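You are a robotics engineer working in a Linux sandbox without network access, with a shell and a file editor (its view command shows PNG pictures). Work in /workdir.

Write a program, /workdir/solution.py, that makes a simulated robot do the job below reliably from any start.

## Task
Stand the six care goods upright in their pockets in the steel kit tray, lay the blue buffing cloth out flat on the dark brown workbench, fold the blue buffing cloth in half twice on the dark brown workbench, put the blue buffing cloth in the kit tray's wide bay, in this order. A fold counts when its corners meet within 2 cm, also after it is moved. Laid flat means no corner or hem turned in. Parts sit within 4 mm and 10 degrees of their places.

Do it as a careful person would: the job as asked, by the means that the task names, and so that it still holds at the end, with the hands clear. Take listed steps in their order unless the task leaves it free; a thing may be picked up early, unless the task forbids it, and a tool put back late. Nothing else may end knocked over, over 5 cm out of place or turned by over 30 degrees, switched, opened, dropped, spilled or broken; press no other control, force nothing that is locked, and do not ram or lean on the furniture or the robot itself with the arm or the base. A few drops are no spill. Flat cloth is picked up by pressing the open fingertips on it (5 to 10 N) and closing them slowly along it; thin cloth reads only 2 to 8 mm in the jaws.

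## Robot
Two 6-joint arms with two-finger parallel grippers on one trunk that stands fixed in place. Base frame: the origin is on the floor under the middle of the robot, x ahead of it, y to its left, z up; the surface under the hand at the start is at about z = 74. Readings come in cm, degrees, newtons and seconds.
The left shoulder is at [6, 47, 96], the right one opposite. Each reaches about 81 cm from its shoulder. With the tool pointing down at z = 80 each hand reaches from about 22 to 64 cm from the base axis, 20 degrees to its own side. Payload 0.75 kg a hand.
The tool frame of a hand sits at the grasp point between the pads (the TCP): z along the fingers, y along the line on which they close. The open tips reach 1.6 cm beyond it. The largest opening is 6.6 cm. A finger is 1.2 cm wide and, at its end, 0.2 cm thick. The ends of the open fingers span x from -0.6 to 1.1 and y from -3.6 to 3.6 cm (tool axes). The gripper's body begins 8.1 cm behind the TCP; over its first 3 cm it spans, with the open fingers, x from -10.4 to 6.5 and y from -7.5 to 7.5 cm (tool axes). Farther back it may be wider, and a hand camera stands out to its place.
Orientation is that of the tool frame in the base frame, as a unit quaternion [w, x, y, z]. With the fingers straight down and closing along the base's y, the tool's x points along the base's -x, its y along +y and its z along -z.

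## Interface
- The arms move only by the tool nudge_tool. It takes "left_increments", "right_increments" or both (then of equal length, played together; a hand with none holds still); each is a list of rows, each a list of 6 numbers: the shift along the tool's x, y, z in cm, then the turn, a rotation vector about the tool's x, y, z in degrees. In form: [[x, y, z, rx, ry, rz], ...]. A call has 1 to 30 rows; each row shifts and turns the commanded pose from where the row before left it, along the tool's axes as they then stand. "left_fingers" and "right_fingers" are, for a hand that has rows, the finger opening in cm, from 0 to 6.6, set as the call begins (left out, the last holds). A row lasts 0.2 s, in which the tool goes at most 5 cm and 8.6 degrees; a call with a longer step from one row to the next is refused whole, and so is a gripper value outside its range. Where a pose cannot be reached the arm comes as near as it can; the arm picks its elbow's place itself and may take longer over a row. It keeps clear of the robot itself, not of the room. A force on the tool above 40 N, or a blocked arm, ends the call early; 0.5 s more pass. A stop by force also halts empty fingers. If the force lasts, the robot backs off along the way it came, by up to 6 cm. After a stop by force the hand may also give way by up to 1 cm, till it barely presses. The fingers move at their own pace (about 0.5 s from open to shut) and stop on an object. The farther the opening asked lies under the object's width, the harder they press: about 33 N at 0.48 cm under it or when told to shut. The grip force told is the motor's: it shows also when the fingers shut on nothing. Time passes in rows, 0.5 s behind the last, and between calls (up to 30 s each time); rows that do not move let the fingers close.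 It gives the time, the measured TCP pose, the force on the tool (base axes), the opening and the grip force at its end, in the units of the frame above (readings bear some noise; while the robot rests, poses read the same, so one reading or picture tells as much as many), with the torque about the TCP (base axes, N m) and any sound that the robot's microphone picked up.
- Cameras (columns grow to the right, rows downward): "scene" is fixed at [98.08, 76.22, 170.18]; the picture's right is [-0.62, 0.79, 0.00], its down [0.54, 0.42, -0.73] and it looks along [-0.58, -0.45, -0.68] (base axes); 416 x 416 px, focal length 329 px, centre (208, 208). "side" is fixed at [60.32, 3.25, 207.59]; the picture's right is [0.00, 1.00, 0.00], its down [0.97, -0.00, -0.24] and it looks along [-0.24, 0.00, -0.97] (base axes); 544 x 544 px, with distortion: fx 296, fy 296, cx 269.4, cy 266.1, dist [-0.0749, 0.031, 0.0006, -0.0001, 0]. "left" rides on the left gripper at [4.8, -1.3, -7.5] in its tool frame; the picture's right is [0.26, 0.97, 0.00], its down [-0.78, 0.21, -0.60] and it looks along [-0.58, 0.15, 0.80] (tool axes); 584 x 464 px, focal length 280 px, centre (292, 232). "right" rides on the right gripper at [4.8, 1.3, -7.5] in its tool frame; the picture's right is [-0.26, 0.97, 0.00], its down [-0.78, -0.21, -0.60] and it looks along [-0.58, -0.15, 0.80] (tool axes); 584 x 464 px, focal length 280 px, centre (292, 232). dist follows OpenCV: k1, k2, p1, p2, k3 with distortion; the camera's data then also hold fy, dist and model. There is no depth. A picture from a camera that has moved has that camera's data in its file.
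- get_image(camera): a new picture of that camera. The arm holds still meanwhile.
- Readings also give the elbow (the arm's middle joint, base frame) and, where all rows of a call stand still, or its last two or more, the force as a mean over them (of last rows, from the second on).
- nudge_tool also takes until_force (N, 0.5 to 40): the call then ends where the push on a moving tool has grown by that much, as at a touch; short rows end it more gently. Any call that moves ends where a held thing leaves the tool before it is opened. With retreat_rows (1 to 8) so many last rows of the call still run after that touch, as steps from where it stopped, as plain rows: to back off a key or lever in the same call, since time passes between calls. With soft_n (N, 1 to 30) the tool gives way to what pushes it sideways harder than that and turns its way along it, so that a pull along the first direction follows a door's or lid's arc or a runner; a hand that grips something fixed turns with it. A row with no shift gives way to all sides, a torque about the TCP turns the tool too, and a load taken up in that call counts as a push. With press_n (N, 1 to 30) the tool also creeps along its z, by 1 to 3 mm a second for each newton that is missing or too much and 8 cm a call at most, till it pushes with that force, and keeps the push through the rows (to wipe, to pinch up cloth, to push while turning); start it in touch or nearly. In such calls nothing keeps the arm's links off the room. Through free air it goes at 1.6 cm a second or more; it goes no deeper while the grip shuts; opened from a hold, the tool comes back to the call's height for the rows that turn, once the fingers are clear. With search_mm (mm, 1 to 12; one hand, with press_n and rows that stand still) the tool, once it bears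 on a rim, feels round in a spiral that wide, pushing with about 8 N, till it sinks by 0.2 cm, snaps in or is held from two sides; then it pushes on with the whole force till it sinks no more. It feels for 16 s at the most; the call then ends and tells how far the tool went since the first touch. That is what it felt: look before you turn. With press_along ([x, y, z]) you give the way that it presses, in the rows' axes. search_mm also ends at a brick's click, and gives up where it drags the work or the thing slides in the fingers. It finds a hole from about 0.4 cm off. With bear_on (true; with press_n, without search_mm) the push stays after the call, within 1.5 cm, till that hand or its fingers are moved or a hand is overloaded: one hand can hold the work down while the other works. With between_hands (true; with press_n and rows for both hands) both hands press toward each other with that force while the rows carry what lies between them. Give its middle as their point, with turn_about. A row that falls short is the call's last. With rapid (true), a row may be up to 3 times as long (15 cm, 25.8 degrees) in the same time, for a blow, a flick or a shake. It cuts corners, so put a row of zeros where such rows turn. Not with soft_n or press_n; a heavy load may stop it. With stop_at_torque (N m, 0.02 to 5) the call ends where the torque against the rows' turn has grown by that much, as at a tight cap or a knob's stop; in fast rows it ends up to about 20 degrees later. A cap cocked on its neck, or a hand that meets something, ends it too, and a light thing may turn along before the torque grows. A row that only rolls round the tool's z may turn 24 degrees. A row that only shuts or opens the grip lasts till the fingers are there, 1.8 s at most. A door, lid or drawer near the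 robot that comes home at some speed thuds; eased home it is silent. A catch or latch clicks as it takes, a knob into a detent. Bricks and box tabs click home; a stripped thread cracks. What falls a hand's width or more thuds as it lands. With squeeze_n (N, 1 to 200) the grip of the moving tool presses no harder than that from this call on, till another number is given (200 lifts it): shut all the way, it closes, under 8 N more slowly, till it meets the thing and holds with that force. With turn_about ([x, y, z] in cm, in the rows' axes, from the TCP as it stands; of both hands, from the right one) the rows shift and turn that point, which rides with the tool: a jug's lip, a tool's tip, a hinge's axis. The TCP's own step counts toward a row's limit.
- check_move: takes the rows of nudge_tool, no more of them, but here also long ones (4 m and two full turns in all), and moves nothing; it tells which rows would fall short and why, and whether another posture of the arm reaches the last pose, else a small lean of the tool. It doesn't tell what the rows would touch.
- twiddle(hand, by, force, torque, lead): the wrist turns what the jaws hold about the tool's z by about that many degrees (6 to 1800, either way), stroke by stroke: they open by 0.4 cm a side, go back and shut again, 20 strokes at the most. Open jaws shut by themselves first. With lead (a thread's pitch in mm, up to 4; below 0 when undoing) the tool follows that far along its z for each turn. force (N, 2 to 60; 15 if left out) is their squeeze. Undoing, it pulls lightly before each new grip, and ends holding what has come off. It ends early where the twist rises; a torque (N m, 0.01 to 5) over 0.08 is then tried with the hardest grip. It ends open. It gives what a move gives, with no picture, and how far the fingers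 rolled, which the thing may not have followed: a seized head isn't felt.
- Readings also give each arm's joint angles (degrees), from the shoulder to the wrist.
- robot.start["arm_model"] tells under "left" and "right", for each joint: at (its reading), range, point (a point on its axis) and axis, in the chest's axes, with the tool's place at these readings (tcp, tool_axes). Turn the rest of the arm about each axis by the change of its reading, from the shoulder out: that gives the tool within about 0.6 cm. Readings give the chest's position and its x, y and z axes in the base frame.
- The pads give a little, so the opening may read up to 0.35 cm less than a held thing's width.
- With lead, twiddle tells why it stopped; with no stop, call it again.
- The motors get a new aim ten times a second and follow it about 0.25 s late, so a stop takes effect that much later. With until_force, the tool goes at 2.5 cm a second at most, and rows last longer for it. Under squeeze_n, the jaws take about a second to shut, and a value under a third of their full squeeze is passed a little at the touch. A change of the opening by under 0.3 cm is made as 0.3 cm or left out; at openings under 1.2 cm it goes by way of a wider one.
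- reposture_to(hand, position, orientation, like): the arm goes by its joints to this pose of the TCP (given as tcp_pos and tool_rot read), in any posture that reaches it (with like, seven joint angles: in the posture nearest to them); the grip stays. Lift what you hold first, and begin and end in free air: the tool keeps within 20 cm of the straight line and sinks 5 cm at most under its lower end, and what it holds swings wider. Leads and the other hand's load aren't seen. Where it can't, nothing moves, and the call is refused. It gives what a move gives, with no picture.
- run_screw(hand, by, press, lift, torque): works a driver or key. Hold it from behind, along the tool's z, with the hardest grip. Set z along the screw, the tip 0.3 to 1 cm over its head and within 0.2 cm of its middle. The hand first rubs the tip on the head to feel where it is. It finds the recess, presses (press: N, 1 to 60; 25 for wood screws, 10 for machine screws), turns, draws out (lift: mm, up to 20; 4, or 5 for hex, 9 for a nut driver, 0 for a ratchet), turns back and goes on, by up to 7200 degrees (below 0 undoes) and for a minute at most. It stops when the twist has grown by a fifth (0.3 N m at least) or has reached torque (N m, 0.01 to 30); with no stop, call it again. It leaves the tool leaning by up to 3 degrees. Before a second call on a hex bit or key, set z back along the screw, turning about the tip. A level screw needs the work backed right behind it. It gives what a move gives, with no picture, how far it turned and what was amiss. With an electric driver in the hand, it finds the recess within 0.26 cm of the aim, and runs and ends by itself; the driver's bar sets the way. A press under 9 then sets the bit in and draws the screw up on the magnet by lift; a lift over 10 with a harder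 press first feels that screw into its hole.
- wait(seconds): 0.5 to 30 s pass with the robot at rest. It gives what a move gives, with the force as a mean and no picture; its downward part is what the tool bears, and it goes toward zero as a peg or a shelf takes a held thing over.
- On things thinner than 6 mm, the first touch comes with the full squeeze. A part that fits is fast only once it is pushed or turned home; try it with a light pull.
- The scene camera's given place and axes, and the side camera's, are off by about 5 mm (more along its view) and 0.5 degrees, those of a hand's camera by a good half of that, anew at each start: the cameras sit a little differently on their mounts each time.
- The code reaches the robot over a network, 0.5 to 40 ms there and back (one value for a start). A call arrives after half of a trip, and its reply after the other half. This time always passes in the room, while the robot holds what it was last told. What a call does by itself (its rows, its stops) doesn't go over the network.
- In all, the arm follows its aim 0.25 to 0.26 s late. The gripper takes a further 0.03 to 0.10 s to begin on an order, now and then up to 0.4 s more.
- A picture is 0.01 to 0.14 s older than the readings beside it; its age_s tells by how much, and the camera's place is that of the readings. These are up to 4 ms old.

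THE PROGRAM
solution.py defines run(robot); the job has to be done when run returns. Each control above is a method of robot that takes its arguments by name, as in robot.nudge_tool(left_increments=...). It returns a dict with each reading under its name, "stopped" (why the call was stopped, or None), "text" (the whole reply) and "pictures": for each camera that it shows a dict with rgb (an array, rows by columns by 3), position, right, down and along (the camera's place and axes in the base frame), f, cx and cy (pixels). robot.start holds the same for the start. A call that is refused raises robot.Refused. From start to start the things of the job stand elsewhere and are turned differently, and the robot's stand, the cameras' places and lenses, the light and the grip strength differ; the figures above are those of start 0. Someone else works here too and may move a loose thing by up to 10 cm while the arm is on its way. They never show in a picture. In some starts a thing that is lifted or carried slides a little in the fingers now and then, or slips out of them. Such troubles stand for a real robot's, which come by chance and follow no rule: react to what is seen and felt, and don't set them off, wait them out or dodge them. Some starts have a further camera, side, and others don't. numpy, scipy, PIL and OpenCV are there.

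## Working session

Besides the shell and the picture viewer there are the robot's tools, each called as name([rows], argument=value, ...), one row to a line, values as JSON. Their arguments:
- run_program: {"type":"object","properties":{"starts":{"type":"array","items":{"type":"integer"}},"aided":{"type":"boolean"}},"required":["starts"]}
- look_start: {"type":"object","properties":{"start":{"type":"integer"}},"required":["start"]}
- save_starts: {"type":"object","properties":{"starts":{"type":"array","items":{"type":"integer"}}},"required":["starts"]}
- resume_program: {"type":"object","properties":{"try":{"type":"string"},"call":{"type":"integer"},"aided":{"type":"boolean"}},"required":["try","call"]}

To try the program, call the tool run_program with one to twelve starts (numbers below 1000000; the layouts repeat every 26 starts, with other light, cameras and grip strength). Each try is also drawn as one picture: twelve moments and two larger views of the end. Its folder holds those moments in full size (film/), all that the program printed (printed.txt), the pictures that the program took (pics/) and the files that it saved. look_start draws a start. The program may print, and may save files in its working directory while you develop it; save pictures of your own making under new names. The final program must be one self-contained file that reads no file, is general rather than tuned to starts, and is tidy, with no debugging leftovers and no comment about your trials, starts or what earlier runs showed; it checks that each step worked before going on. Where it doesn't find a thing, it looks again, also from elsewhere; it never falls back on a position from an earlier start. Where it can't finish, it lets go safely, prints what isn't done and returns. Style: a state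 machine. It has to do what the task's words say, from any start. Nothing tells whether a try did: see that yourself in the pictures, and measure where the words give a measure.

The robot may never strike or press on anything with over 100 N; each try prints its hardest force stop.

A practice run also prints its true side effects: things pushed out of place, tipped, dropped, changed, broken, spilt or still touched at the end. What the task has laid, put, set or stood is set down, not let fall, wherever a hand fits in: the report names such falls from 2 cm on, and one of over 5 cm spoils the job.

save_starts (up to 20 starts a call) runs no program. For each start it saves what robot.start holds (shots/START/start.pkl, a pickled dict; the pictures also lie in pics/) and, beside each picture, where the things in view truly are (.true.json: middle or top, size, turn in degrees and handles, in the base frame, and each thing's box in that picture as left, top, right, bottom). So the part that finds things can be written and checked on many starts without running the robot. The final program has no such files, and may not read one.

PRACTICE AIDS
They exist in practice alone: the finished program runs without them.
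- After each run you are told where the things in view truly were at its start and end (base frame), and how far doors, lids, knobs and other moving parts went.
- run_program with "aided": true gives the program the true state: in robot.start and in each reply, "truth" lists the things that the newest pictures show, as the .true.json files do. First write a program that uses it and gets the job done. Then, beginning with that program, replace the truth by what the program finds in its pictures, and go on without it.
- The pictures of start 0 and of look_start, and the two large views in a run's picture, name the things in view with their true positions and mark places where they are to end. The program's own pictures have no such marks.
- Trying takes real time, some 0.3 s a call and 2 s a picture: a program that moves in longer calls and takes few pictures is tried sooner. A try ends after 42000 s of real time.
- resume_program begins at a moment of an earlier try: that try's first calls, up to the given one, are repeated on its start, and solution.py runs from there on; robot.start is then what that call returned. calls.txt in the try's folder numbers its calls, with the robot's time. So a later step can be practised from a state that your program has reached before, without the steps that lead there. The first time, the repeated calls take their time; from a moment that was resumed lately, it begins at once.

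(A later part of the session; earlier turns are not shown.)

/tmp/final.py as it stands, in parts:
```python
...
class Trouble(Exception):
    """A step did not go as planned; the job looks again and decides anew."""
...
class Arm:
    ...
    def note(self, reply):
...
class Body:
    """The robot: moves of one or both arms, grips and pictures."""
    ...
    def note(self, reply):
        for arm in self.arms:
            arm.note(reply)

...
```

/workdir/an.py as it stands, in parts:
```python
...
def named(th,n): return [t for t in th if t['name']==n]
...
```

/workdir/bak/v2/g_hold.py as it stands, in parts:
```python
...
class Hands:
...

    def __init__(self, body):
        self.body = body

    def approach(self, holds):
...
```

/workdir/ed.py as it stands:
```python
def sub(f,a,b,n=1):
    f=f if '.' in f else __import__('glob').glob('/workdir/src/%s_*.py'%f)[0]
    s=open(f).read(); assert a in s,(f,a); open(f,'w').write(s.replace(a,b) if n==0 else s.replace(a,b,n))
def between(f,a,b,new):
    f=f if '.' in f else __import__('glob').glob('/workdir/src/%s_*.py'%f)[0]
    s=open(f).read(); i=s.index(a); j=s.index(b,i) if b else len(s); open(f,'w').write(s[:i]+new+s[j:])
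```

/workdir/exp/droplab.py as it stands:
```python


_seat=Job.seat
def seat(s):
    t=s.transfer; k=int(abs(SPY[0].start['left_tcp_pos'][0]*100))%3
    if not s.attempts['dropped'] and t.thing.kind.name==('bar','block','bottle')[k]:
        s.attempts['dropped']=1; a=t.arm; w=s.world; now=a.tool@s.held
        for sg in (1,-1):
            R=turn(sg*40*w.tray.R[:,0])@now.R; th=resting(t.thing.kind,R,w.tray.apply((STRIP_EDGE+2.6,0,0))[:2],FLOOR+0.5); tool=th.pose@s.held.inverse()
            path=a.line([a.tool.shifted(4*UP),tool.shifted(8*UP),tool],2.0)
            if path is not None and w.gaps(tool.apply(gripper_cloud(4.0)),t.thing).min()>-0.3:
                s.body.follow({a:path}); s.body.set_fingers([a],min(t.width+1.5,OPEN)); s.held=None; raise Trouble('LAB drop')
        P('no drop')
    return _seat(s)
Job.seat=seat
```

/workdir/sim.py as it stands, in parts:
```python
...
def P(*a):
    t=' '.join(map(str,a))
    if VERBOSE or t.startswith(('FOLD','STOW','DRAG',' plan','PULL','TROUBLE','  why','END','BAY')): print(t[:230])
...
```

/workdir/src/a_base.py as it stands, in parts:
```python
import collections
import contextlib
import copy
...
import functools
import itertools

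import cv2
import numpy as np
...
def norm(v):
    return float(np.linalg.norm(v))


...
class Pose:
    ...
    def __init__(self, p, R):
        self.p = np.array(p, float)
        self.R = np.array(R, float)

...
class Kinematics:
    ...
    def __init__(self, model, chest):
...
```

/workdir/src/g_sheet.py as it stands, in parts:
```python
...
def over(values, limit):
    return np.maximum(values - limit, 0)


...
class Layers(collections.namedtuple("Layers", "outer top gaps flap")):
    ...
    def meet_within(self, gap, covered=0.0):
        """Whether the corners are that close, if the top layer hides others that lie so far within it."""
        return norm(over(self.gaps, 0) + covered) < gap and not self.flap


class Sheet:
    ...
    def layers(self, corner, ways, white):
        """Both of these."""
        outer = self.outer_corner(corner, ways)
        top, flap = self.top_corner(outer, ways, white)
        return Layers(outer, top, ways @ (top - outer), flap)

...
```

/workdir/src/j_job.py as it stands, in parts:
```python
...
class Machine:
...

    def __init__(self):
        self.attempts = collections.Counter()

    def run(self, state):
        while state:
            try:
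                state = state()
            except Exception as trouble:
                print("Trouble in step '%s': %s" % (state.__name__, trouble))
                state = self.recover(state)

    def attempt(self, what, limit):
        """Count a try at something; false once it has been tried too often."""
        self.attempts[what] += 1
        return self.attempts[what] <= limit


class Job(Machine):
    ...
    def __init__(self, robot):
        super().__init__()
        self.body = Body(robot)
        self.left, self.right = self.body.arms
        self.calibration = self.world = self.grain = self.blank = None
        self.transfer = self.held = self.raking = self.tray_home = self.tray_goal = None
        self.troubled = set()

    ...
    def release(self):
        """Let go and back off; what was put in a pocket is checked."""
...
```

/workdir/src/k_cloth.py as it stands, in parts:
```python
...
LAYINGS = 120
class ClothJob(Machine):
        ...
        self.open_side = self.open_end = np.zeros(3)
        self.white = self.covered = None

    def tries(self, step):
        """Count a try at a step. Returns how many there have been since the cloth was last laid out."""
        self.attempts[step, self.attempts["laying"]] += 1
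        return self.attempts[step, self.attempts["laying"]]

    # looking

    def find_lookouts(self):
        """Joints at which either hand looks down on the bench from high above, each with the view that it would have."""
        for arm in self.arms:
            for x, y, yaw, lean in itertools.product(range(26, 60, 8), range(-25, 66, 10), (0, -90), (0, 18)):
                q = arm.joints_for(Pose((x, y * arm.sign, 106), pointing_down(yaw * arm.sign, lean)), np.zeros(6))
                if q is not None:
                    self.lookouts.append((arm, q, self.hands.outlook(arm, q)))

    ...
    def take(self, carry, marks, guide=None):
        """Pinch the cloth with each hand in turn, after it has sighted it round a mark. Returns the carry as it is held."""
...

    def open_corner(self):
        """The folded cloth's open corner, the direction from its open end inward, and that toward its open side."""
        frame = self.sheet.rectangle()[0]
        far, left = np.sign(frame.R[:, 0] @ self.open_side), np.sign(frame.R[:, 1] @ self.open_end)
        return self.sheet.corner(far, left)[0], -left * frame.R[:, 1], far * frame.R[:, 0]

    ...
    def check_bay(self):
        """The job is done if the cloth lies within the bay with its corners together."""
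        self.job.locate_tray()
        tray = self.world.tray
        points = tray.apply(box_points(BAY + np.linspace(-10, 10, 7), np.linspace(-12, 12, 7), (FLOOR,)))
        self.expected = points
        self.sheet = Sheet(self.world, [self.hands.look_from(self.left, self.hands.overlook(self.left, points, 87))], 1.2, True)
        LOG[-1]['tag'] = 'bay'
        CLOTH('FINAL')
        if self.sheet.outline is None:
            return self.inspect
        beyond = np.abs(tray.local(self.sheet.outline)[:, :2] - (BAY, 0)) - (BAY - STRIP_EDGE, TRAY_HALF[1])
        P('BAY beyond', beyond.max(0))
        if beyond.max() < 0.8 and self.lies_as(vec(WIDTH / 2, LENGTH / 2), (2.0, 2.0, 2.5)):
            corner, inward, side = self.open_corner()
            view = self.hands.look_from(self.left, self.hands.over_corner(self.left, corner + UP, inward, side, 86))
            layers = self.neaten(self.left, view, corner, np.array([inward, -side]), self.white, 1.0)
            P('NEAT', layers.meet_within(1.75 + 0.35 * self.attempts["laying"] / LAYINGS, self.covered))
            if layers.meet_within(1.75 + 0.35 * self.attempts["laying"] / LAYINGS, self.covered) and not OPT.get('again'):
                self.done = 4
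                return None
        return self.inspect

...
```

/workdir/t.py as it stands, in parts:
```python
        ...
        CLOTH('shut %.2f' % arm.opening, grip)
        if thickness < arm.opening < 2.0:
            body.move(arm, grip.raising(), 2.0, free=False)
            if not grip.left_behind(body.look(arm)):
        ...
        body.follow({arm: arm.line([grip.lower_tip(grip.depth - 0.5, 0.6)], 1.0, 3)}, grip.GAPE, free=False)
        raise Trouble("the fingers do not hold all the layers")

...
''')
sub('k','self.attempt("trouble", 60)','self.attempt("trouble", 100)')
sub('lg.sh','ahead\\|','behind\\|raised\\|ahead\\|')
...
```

```bash
cd /workdir; cp -r src bak/src_203; grep -n "clock" src/[a-k]_*.py | head; sed -n '/^class Layers/,/^class Sheet/p' src/g_sheet.py; sed -n '/^class Body/,/def follow/p' src/c_arm.py; cat ed.py; grep -n "LAYINGS\|meet_within" sim.py src/*.py exp/droplab.py | cut -c1-140
```

```text
class Layers(collections.namedtuple("Layers", "outer top gaps flap")):
    """What shows at a folded cloth's open corner: where its outermost hems meet, its top corner, and their gaps along each hem."""

    def meet_within(self, gap, covered=0.0):
        """Whether the corners are that close, if the top layer hides others that lie so far within it."""
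        return norm(over(self.gaps, 0) + covered) < gap and not self.flap


class Sheet:
class Body:
    """The robot: moves of one or both arms, grips and pictures."""

    def __init__(self, robot):
        self.robot = robot
        self.left, self.right = Arm("left", robot.start), Arm("right", robot.start)
        self.arms = (self.left, self.right)
        self.fixed_cameras = [name for name in ("side", "scene") if name in robot.start["pictures"]]
        self.bench_tints = {}

    def other(self, arm):
        return self.right if arm is self.left else self.left

    def note(self, reply):
        for arm in self.arms:
            arm.note(reply)

    def synchronise(self, arm, lift=0.0):
        """Make the command a known pose again, close to where the arm stands."""
        for rise in (lift, lift + 1.5, lift + 4.0):
            q = arm.model.inverse(arm.read.shifted(rise * UP), arm.q)
            if q is None:
                continue
            aim = arm.aim_for(q, np.zeros(6))
            pose = arm.model.forward(aim)
            like = np.insert(aim, 2, 0.0).tolist()
            try:
                self.note(self.robot.reposture_to(hand=arm.side, position=pose.p.tolist(),
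                                                  orientation=to_quaternion(pose.R), like=like))
            except self.robot.Refused:
                continue
            arm.command, arm.aim, arm.goal, arm.drift = pose, aim, q, np.zeros(6)
            return
        arm.goal, arm.drift = arm.q.copy(), np.zeros(6)
        arm.aim = arm.aim_for(arm.q, arm.drift)
        arm.command = arm.model.forward(arm.aim)

    def send(self, rows, fingers=None, **options):
        """Play rows, given for each arm, together; raises Slip if a call ends early."""
        length = max(len(own) for own in rows.values())
        for first in range(0, length, 30):
            call = dict(options)
            for arm, own in rows.items():
                call[arm.side + "_increments"] = (own + [[0.0] * 6] * (length - len(own)))[first:first + 30]
                if fingers is not None:
                    call[arm.side + "_fingers"] = float(fingers)
            try:
                reply = self.robot.nudge_tool(**call)
                self.note(reply)
                stopped = reply["stopped"] or next((key for key in reply if "out of reach" in key), None)
            except self.robot.Refused as refusal:
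                stopped = str(refusal)
            if stopped:
                for arm in rows:
                    self.synchronise(arm, 0.5)
                raise Slip(stopped)

    def follow(self, joints, fingers=None, free=True, **options):
def sub(f,a,b,n=1):
    f=f if '.' in f else __import__('glob').glob('/workdir/src/%s_*.py'%f)[0]
    s=open(f).read(); assert a in s,(f,a); open(f,'w').write(s.replace(a,b) if n==0 else s.replace(a,b,n))
def between(f,a,b,new):
    f=f if '.' in f else __import__('glob').glob('/workdir/src/%s_*.py'%f)[0]
    s=open(f).read(); i=s.index(a); j=s.index(b,i) if b else len(s); open(f,'w').write(s[:i]+new+s[j:])
src/g_sheet.py:91:    def meet_within(self, gap, covered=0.0):
src/k_cloth.py:4:LAYINGS = 120
src/k_cloth.py:135:        if not self.attempt("laying", LAYINGS):
src/k_cloth.py:157:        if not self.attempt("laying", LAYINGS):
src/k_cloth.py:185:        if not self.attempt("laying", LAYINGS):
src/k_cloth.py:275:            if not layers.meet_within(1.8):
src/k_cloth.py:287:        if upper.meet_within(2.5, self.covered) and norm(self.covered) < 1.8:
src/k_cloth.py:380:            P('NEAT', layers.meet_within(1.75 + 0.35 * self.attempts["laying"] / LAYINGS, self.covered))
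src/k_cloth.py:381:            if layers.meet_within(1.75 + 0.35 * self.attempts["laying"] / LAYINGS, self.covered) and not OPT.get('again')
```

```bash
cd /workdir; python3 - <<'E'
from ed import *
sub('a','import collections\n','''"""Stands six care goods in a kit tray, lays a cloth out flat, folds it in half twice and puts it in the tray's wide bay.

Two state machines do the work, one after the other:

Job       wake > find_tray > calibrate_left > survey > calibrate_right, then for each good
          choose > approach > grip > carry > seat > release.
ClothJob  chart_bench > decide, which names the next step by how the cloth lies and follows each look at it:
          pull, spread or turn_over until it lies flat, then groom > fold_once > fold_again > stow > check_bay.

All places come from pictures, the exact ones from the hand cameras, which also show each arm its own faults.
Lengths are in cm, angles in degrees and forces in newtons, in the base frame unless another is named.
"""

import collections
''')
sub('a','import itertools\n','import itertools\nimport time\n')
sub('c','        self.bench_tints = {}\n','        self.bench_tints, self.clock = {}, robot.start["clock"]\n')
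sub('c','    def note(self, reply):\n        for arm in self.arms:','    def note(self, reply):\n        self.clock = reply["clock"]\n        for arm in self.arms:')
sub('j','''        while state:
            try:
''','''        while state:
            print("%5.0f s  %s" % (self.body.clock, state.__name__))
            try:
''')
sub('j','''print("Trouble in step '%s': %s" % (state.__name__, trouble))''','''print("Trouble: %s" % trouble)''')
sub('j','''    def __init__(self):
        self.attempts = collections.Counter()''','''    def __init__(self, body):
        self.body, self.attempts = body, collections.Counter()
        self.left, self.right = self.arms = body.arms''')
sub('j','''        super().__init__()
        self.body = Body(robot)
        self.left, self.right = self.body.arms
''','''        super().__init__(Body(robot))
''')
sub('k','''        super().__init__()
        self.job, self.body, self.world = job, job.body, job.world
        self.left, self.right = self.arms = job.body.arms
''','''        super().__init__(job.body)
        self.job, self.world, self.began = job, job.world, time.monotonic()
''')
sub('k','LAYINGS = 120\n','LAYINGS, PATIENCE = 200, 15000.0\nMEETING = 2.0\n')
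sub('k','if not self.attempt("laying", LAYINGS):','if not self.may_lay():',0)
sub('k','''    # looking
''','''    def effort(self):
        """What share is spent of the layings, or of the seconds, that the cloth may take."""
        return min(max(self.attempts["laying"] / LAYINGS, (time.monotonic() - self.began) / PATIENCE), 1)

    def may_lay(self):
        return self.effort() < 1 and self.attempt("laying", LAYINGS)

    # looking
''')
between('g','    def meet_within','\n\nclass Sheet','''    def apart(self, covered=0.0):
        """How far apart the corners lie at most, if the top layer hides others that lie so far within it."""
        return np.inf if self.flap else norm(over(self.gaps, 0) + covered)
''')
sub('k','if not layers.meet_within(1.8):','if layers.apart() > MEETING - 0.2:')
sub('k','''        if upper.meet_within(2.5, self.covered) and norm(self.covered) < 1.8:''','''        if self.corners_meet(upper, MEETING):''')
between('k',"            P('NEAT'","                self.done = 4",'''            if self.corners_meet(layers, MEETING - 0.25 * (1 - self.effort())) and not OPT.get('again'):
''')
sub('k','''    def open_corner(self):''','''    def corners_meet(self, layers, limit):
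        print("The four corners lie within %.1f cm." % layers.apart(self.covered))
        return layers.apart(self.covered) < limit

    def open_corner(self):''')
sub('k','self.attempt("trouble", 100)','self.attempt("trouble", 150) and self.effort() < 1')
sub('h','raise Trouble("the fingers do not hold all the layers")','raise Trouble("the fingers, at %.2f cm, do not hold all the layers" % held)')
sub('h','''        if thickness < arm.opening < 2.0:
''','''        held = arm.opening
        if thickness < held < 2.0:
''')
E
grep -n "\.note(" src/*.py; grep -n "def over" -A4 src/a_base.py; python3 strip.py; grep -n "clock" sim.py | cut -c1-160; sed -n 1,12p sim.py | cut -c1-200; cat allsim.sh
```

```text
src/c_arm.py:57:        self.note(start)
src/c_arm.py:211:            arm.note(reply)
src/c_arm.py:223:                self.note(self.robot.reposture_to(hand=arm.side, position=pose.p.tolist(),
src/c_arm.py:244:                self.note(reply)
src/c_arm.py:334:        self.note(self.robot.wait(seconds=seconds))
src/dev2.py:63:    if 'clock' in SPY[0].start: job.body.note(SPY[0].start)
src/dev3.py:115:    (job.world.__dict__).setdefault('cramped',[]); [getattr(job,'job',job).__dict__.setdefault(*kv) for kv in dict(tray_home=None,tray_goal=None,troubled=set()).items()]; job.__dict__.setdefault('holds',[]); hasattr(job,'hands') and (job.hands.__dict__.setdefault('calibration',job.job.calibration), job.hands.__dict__.setdefault('blanks',{}), job.hands.__dict__.setdefault('pinches',{}), job.__dict__.setdefault('missed',False), job.__dict__.setdefault('swept',{}), job.sheet and (job.sheet.__dict__.setdefault('height',0.2), job.sheet.__dict__.setdefault('on_steel',False))); SPY[0].n=h['n']; P('REVIVED',f,'%.2f'%d,h['state']); job.body.note(SPY[0].start)
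3671 lines; longest 158 ; over 140: 16
31:    SPY[0].n+=1; SPY[0].clock+=0.5+0.2*max(map(len,rows.values()))
82:    print('== layout',n,'tray',S.tray.p[:2],round(t['yaw']),'table',S.table[:2]); SPY[0].n=SPY[0].clock=0; t0=time.time()
84:    try: c.run(c.chart_bench); print('END',c.done,dict(c.attempts),'calls',SPY[0].n,'sim %.0f'%SPY[0].clock,'cpu %.0f'%(time.time()-t0))
# offline run of the cloth states: exact arms, drawn pictures, scripted cloth
import sys,os,json,glob,traceback,types
args=sys.argv[1:]; os.makedirs('/tmp/sim%d'%os.getpid(),exist_ok=True); os.chdir('/tmp/sim%d'%os.getpid())
for _f in sorted(glob.glob('/workdir/src/[a-z]_*.py'))+['/workdir/src/dev3.py']: exec(compile(open(_f).read(),_f,'exec'))
Chart.polygon=lambda self,points:cv2.fillPoly(np.zeros(self.shape,np.uint8),[np.round(self.cells(points)*16).astype(np.int32)],1,shift=4)
class Fake: start={}; Refused=KeyError
Spy(Fake()); KEEP.clear(); VERBOSE='-v' in args; LINES=[]
def P(*a):
    t=' '.join(map(str,a))
    if VERBOSE or t.startswith(('FOLD','STOW','DRAG',' plan','PULL','TROUBLE','  why','END','BAY')): print(t[:230])
SHOW=lambda j:None; EXTRA=lambda *a:None
def truth(n):
#!/bin/bash
(timeout 560 python3 -u sim.py 0 1 2 3 4 5 6 7 8 9 10 11 12 > /tmp/s1.txt 2>&1 & timeout 560 python3 -u sim.py 13 14 15 16 17 18 19 20 21 22 23 24 25 > /tmp/s2.txt 2>&1; wait)
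cat /tmp/s1.txt /tmp/s2.txt | sed 's/array//g; s/  */ /g' | grep -E "${1:-^==|END|ARMS|Error}" | sed "s/'//g; s/flat, first fold, second fold, bay/ALL/; s/table.*//" | tr '\n' ' ' | sed 's/== layout/\n/g' | cut -c1-${2:-170}
```

```bash
cd /workdir; W=1 timeout 300 python3 -u sim.py 13 2>&1 | tail -5 | cut -c1-250; python3 -m pyflakes solution.py 2>&1 | head; python3 -c "
import importlib.util
s=importlib.util.spec_from_file_location('m','solution.py'); m=importlib.util.module_from_spec(s); import sys; sys.modules['m']=m; s.loader.exec_module(m); print('ok')"; awk 'length>140{print FILENAME": "FNR": "$0}' solution.py | cut -c1-200; cat strip.py | cut -c1-200
```

```text
STOW [32.15 -9.39] 90 0 left 26.0 chi 0.9999999999999999
  why {'joints left': 1}
BAY beyond [-2.33 -2.44]
The four corners lie within 0.0 cm.
END 4 {'laying': 5, ('first fold', 5): 1, ('second fold', 5): 1, ('stow', 5): 1} calls 257 sim 472 cpu 13
python3.13: No module named pyflakes
ok
solution.py: 1029:             self.sightings.append((arm, arm.q, 0, camera.shifted(-height * UP), np.linalg.inv(np.outer(slope, slope) / 0.08 ** 2 + 1e-3 * np.eye(6))))
solution.py: 1378:         rags = np.any([(sample(view.likeness("yellow"), view.project(points)) > 0.5) & view.shows(view.project(points)) for view in views], 0)
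solution.py: 1676:     room = lambda way: sum(np.minimum(world.gaps(np.vstack([thing.points, thing.middle]) + step * way, thing)[1:], 2.5).sum() for step in (0.5, 1.5, 3.5))
solution.py: 1851:         """How far along an axis of its rectangle the flat cloth's middle line lies off its true middle: away from the one hem that is white."""
solution.py: 1855:             cells = BENCH_CHART.cells(frame.p + steps[:, None, None] * frame.R[:, axis] + np.arange(-11, 12, 0.5)[:, None] * frame.R[:, 1 - axis])
solution.py: 2044:             self.gap = min(world.gaps(self.tool.apply(snug_cloud(SPREAD)))[1:].min(), self.tool.apply(GRIPPER[-8:])[:, 2].min() - BENCH - 0.8)
solution.py: 2286:                 body.follow({arm: [shut.pressing(4)] + (arm.line([shut.tool.shifted(2 * UP)], 1.0, seed=shut.joints) or [])}, 0.0, free=False)
solution.py: 2418:                                           else landed.tool.shifted(0.4 * UP)] for (landed, _), fits in zip(strokes, fitting)}, 1.5, free=False)
solution.py: 2589:         pinches = [Pinch(world, arm, middle - inset * arm.sign * frame.R[:, 1], heading(frame.R[:, 0]) + facing, 25.0) for facing in (-90, 90)]
solution.py: 2756:     stations = ((21, -3.6, 21), (19, -3.0, 18.7), (15, -1.6, 15.5), (11, -0.2, 12), (6.5, 1.4, 8.3), (3, 2.1, 5), (1.2, 1.5, 3.2), (0.3, 0.6, 2), (0, 0, 1.3))
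solution.py: 2761:     return Stowing(spin, carrying, [at(*station) for station in stations], [at(-1.5, 0, 3), at(-2.6, 0, 5.5, 0.8 * roll), at(-2.6, 0, 12, 0.3 * roll)])
solution.py: 2787:         swept = [middle + share * shift + about_z(share * spin) @ arm_of(*signs) for share in shares for signs in itertools.product((-1, 0, 1), repeat=2)]
solution.py: 2790:                 and plan_stowing_cloth(world, arms, lay.frame.p + about_z(spin) @ (corner - middle), about_z(spin) @ inward, about_z(spin) @ side):
solution.py: 3324:         wanted = box_points(np.arange(20, 74, 2.5), np.arange(-58, max(self.world.tray.p[1], 20) + 15 * self.attempts["search"], 2.5), (BENCH,))
solution.py: 3366:         return all([self.sheet.creased_on_line(self.sheet.corner(-far, left)[0], far * frame.R[:, 0], -left * frame.R[:, 1]) for left in (-1, 1)])
solution.py: 3417:         plans = (plan_spreading(self.world, self.arms, self.sheet, ends, True, True) for doubt, *ends in long_hems(self.sheet, None)[:3] if doubt < 9)
"""Builds the tidy single file from src/[a-k]_*.py and reports unused names."""
import ast,glob,re,sys,collections
s=''.join(open(f).read() for f in sorted(glob.glob('/workdir/src/[a-k]_*.py')))
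s=re.sub(r"""V\.get\(['"]way['"]\) or ""","",s)
s=re.sub(r"""V\.get\(['"]\w+['"], ([^()]+)\)""",r"\1",s)
s=re.sub(r""" and not OPT\.get\('\w+'\)""","",s)
lines=[l for l in s.split('\n') if not l.endswith('#D') and not re.match(r'\s*(P\(|CLOTH\(|SHOW\(|EXTRA\(|WHY\[|LOG\[)',l)]
s='\n'.join(lines).rstrip('\n')+'\n'
tree=ast.parse(s)
for w in re.findall(r'\b(?:P|CLOTH|SHOW|EXTRA|true|open)\(|\b(?:WHY|LOG|V|OPT|SPY)\b[\[.]|truth',s): print('LEFTOVER',w)
used=collections.Counter()
for n in ast.walk(tree):
    if isinstance(n,ast.Name) and isinstance(n.ctx,ast.Load): used[n.id]+=1
    if isinstance(n,ast.Attribute) and isinstance(n.ctx,ast.Load): used[n.attr]+=1
import builtins
top=set()
for n in ast.walk(tree):
    names=[]
    if isinstance(n,(ast.FunctionDef,ast.ClassDef)): names=[n.name]
    if isinstance(n,(ast.Import,ast.ImportFrom)): names=[a.asname or a.name for a in n.names]
    if isinstance(n,ast.Attribute) and isinstance(n.ctx,ast.Store): names=[n.attr]
    for x in names:
        if not used[x] and not x.startswith('__'): print('UNUSED',x,n.lineno)
for n in tree.body:
    if isinstance(n,(ast.FunctionDef,ast.ClassDef)): top.add(n.name)
    elif isinstance(n,(ast.Import,ast.ImportFrom)): top|={a.asname or a.name for a in n.names}
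    else:
        for m in ast.walk(n):
            if isinstance(m,ast.Name) and isinstance(m.ctx,ast.Store):
                top.add(m.id)
                if not used[m.id]: print('UNUSED',m.id,n.lineno)
fs=[n for n in tree.body if isinstance(n,ast.FunctionDef)]+[m for n in tree.body if isinstance(n,ast.ClassDef) for m in n.body if isinstance(m,ast.FunctionDef)]
for f in fs:
    st={m.id for m in ast.walk(f) if isinstance(m,ast.Name) and isinstance(m.ctx,ast.Store)}|{m.arg for m in ast.walk(f) if isinstance(m,ast.arg)}|{m.name for m in ast.walk(f) if isinstance(m,(ast.Fun
    ld={m.id for m in ast.walk(f) if isinstance(m,ast.Name) and isinstance(m.ctx,ast.Load)}
    for x in st-ld-{'_','self'}: print('UNUSED LOCAL',f.name,x)
    for x in ld-st-top-set(dir(builtins)): print('UNDEFINED',f.name,x)
print(len(lines),'lines; longest',max(map(len,lines)),'; over 140:',sum(len(l)>140 for l in lines))
open(sys.argv[1] if len(sys.argv)>1 else '/workdir/solution.py','w').write(s)
```

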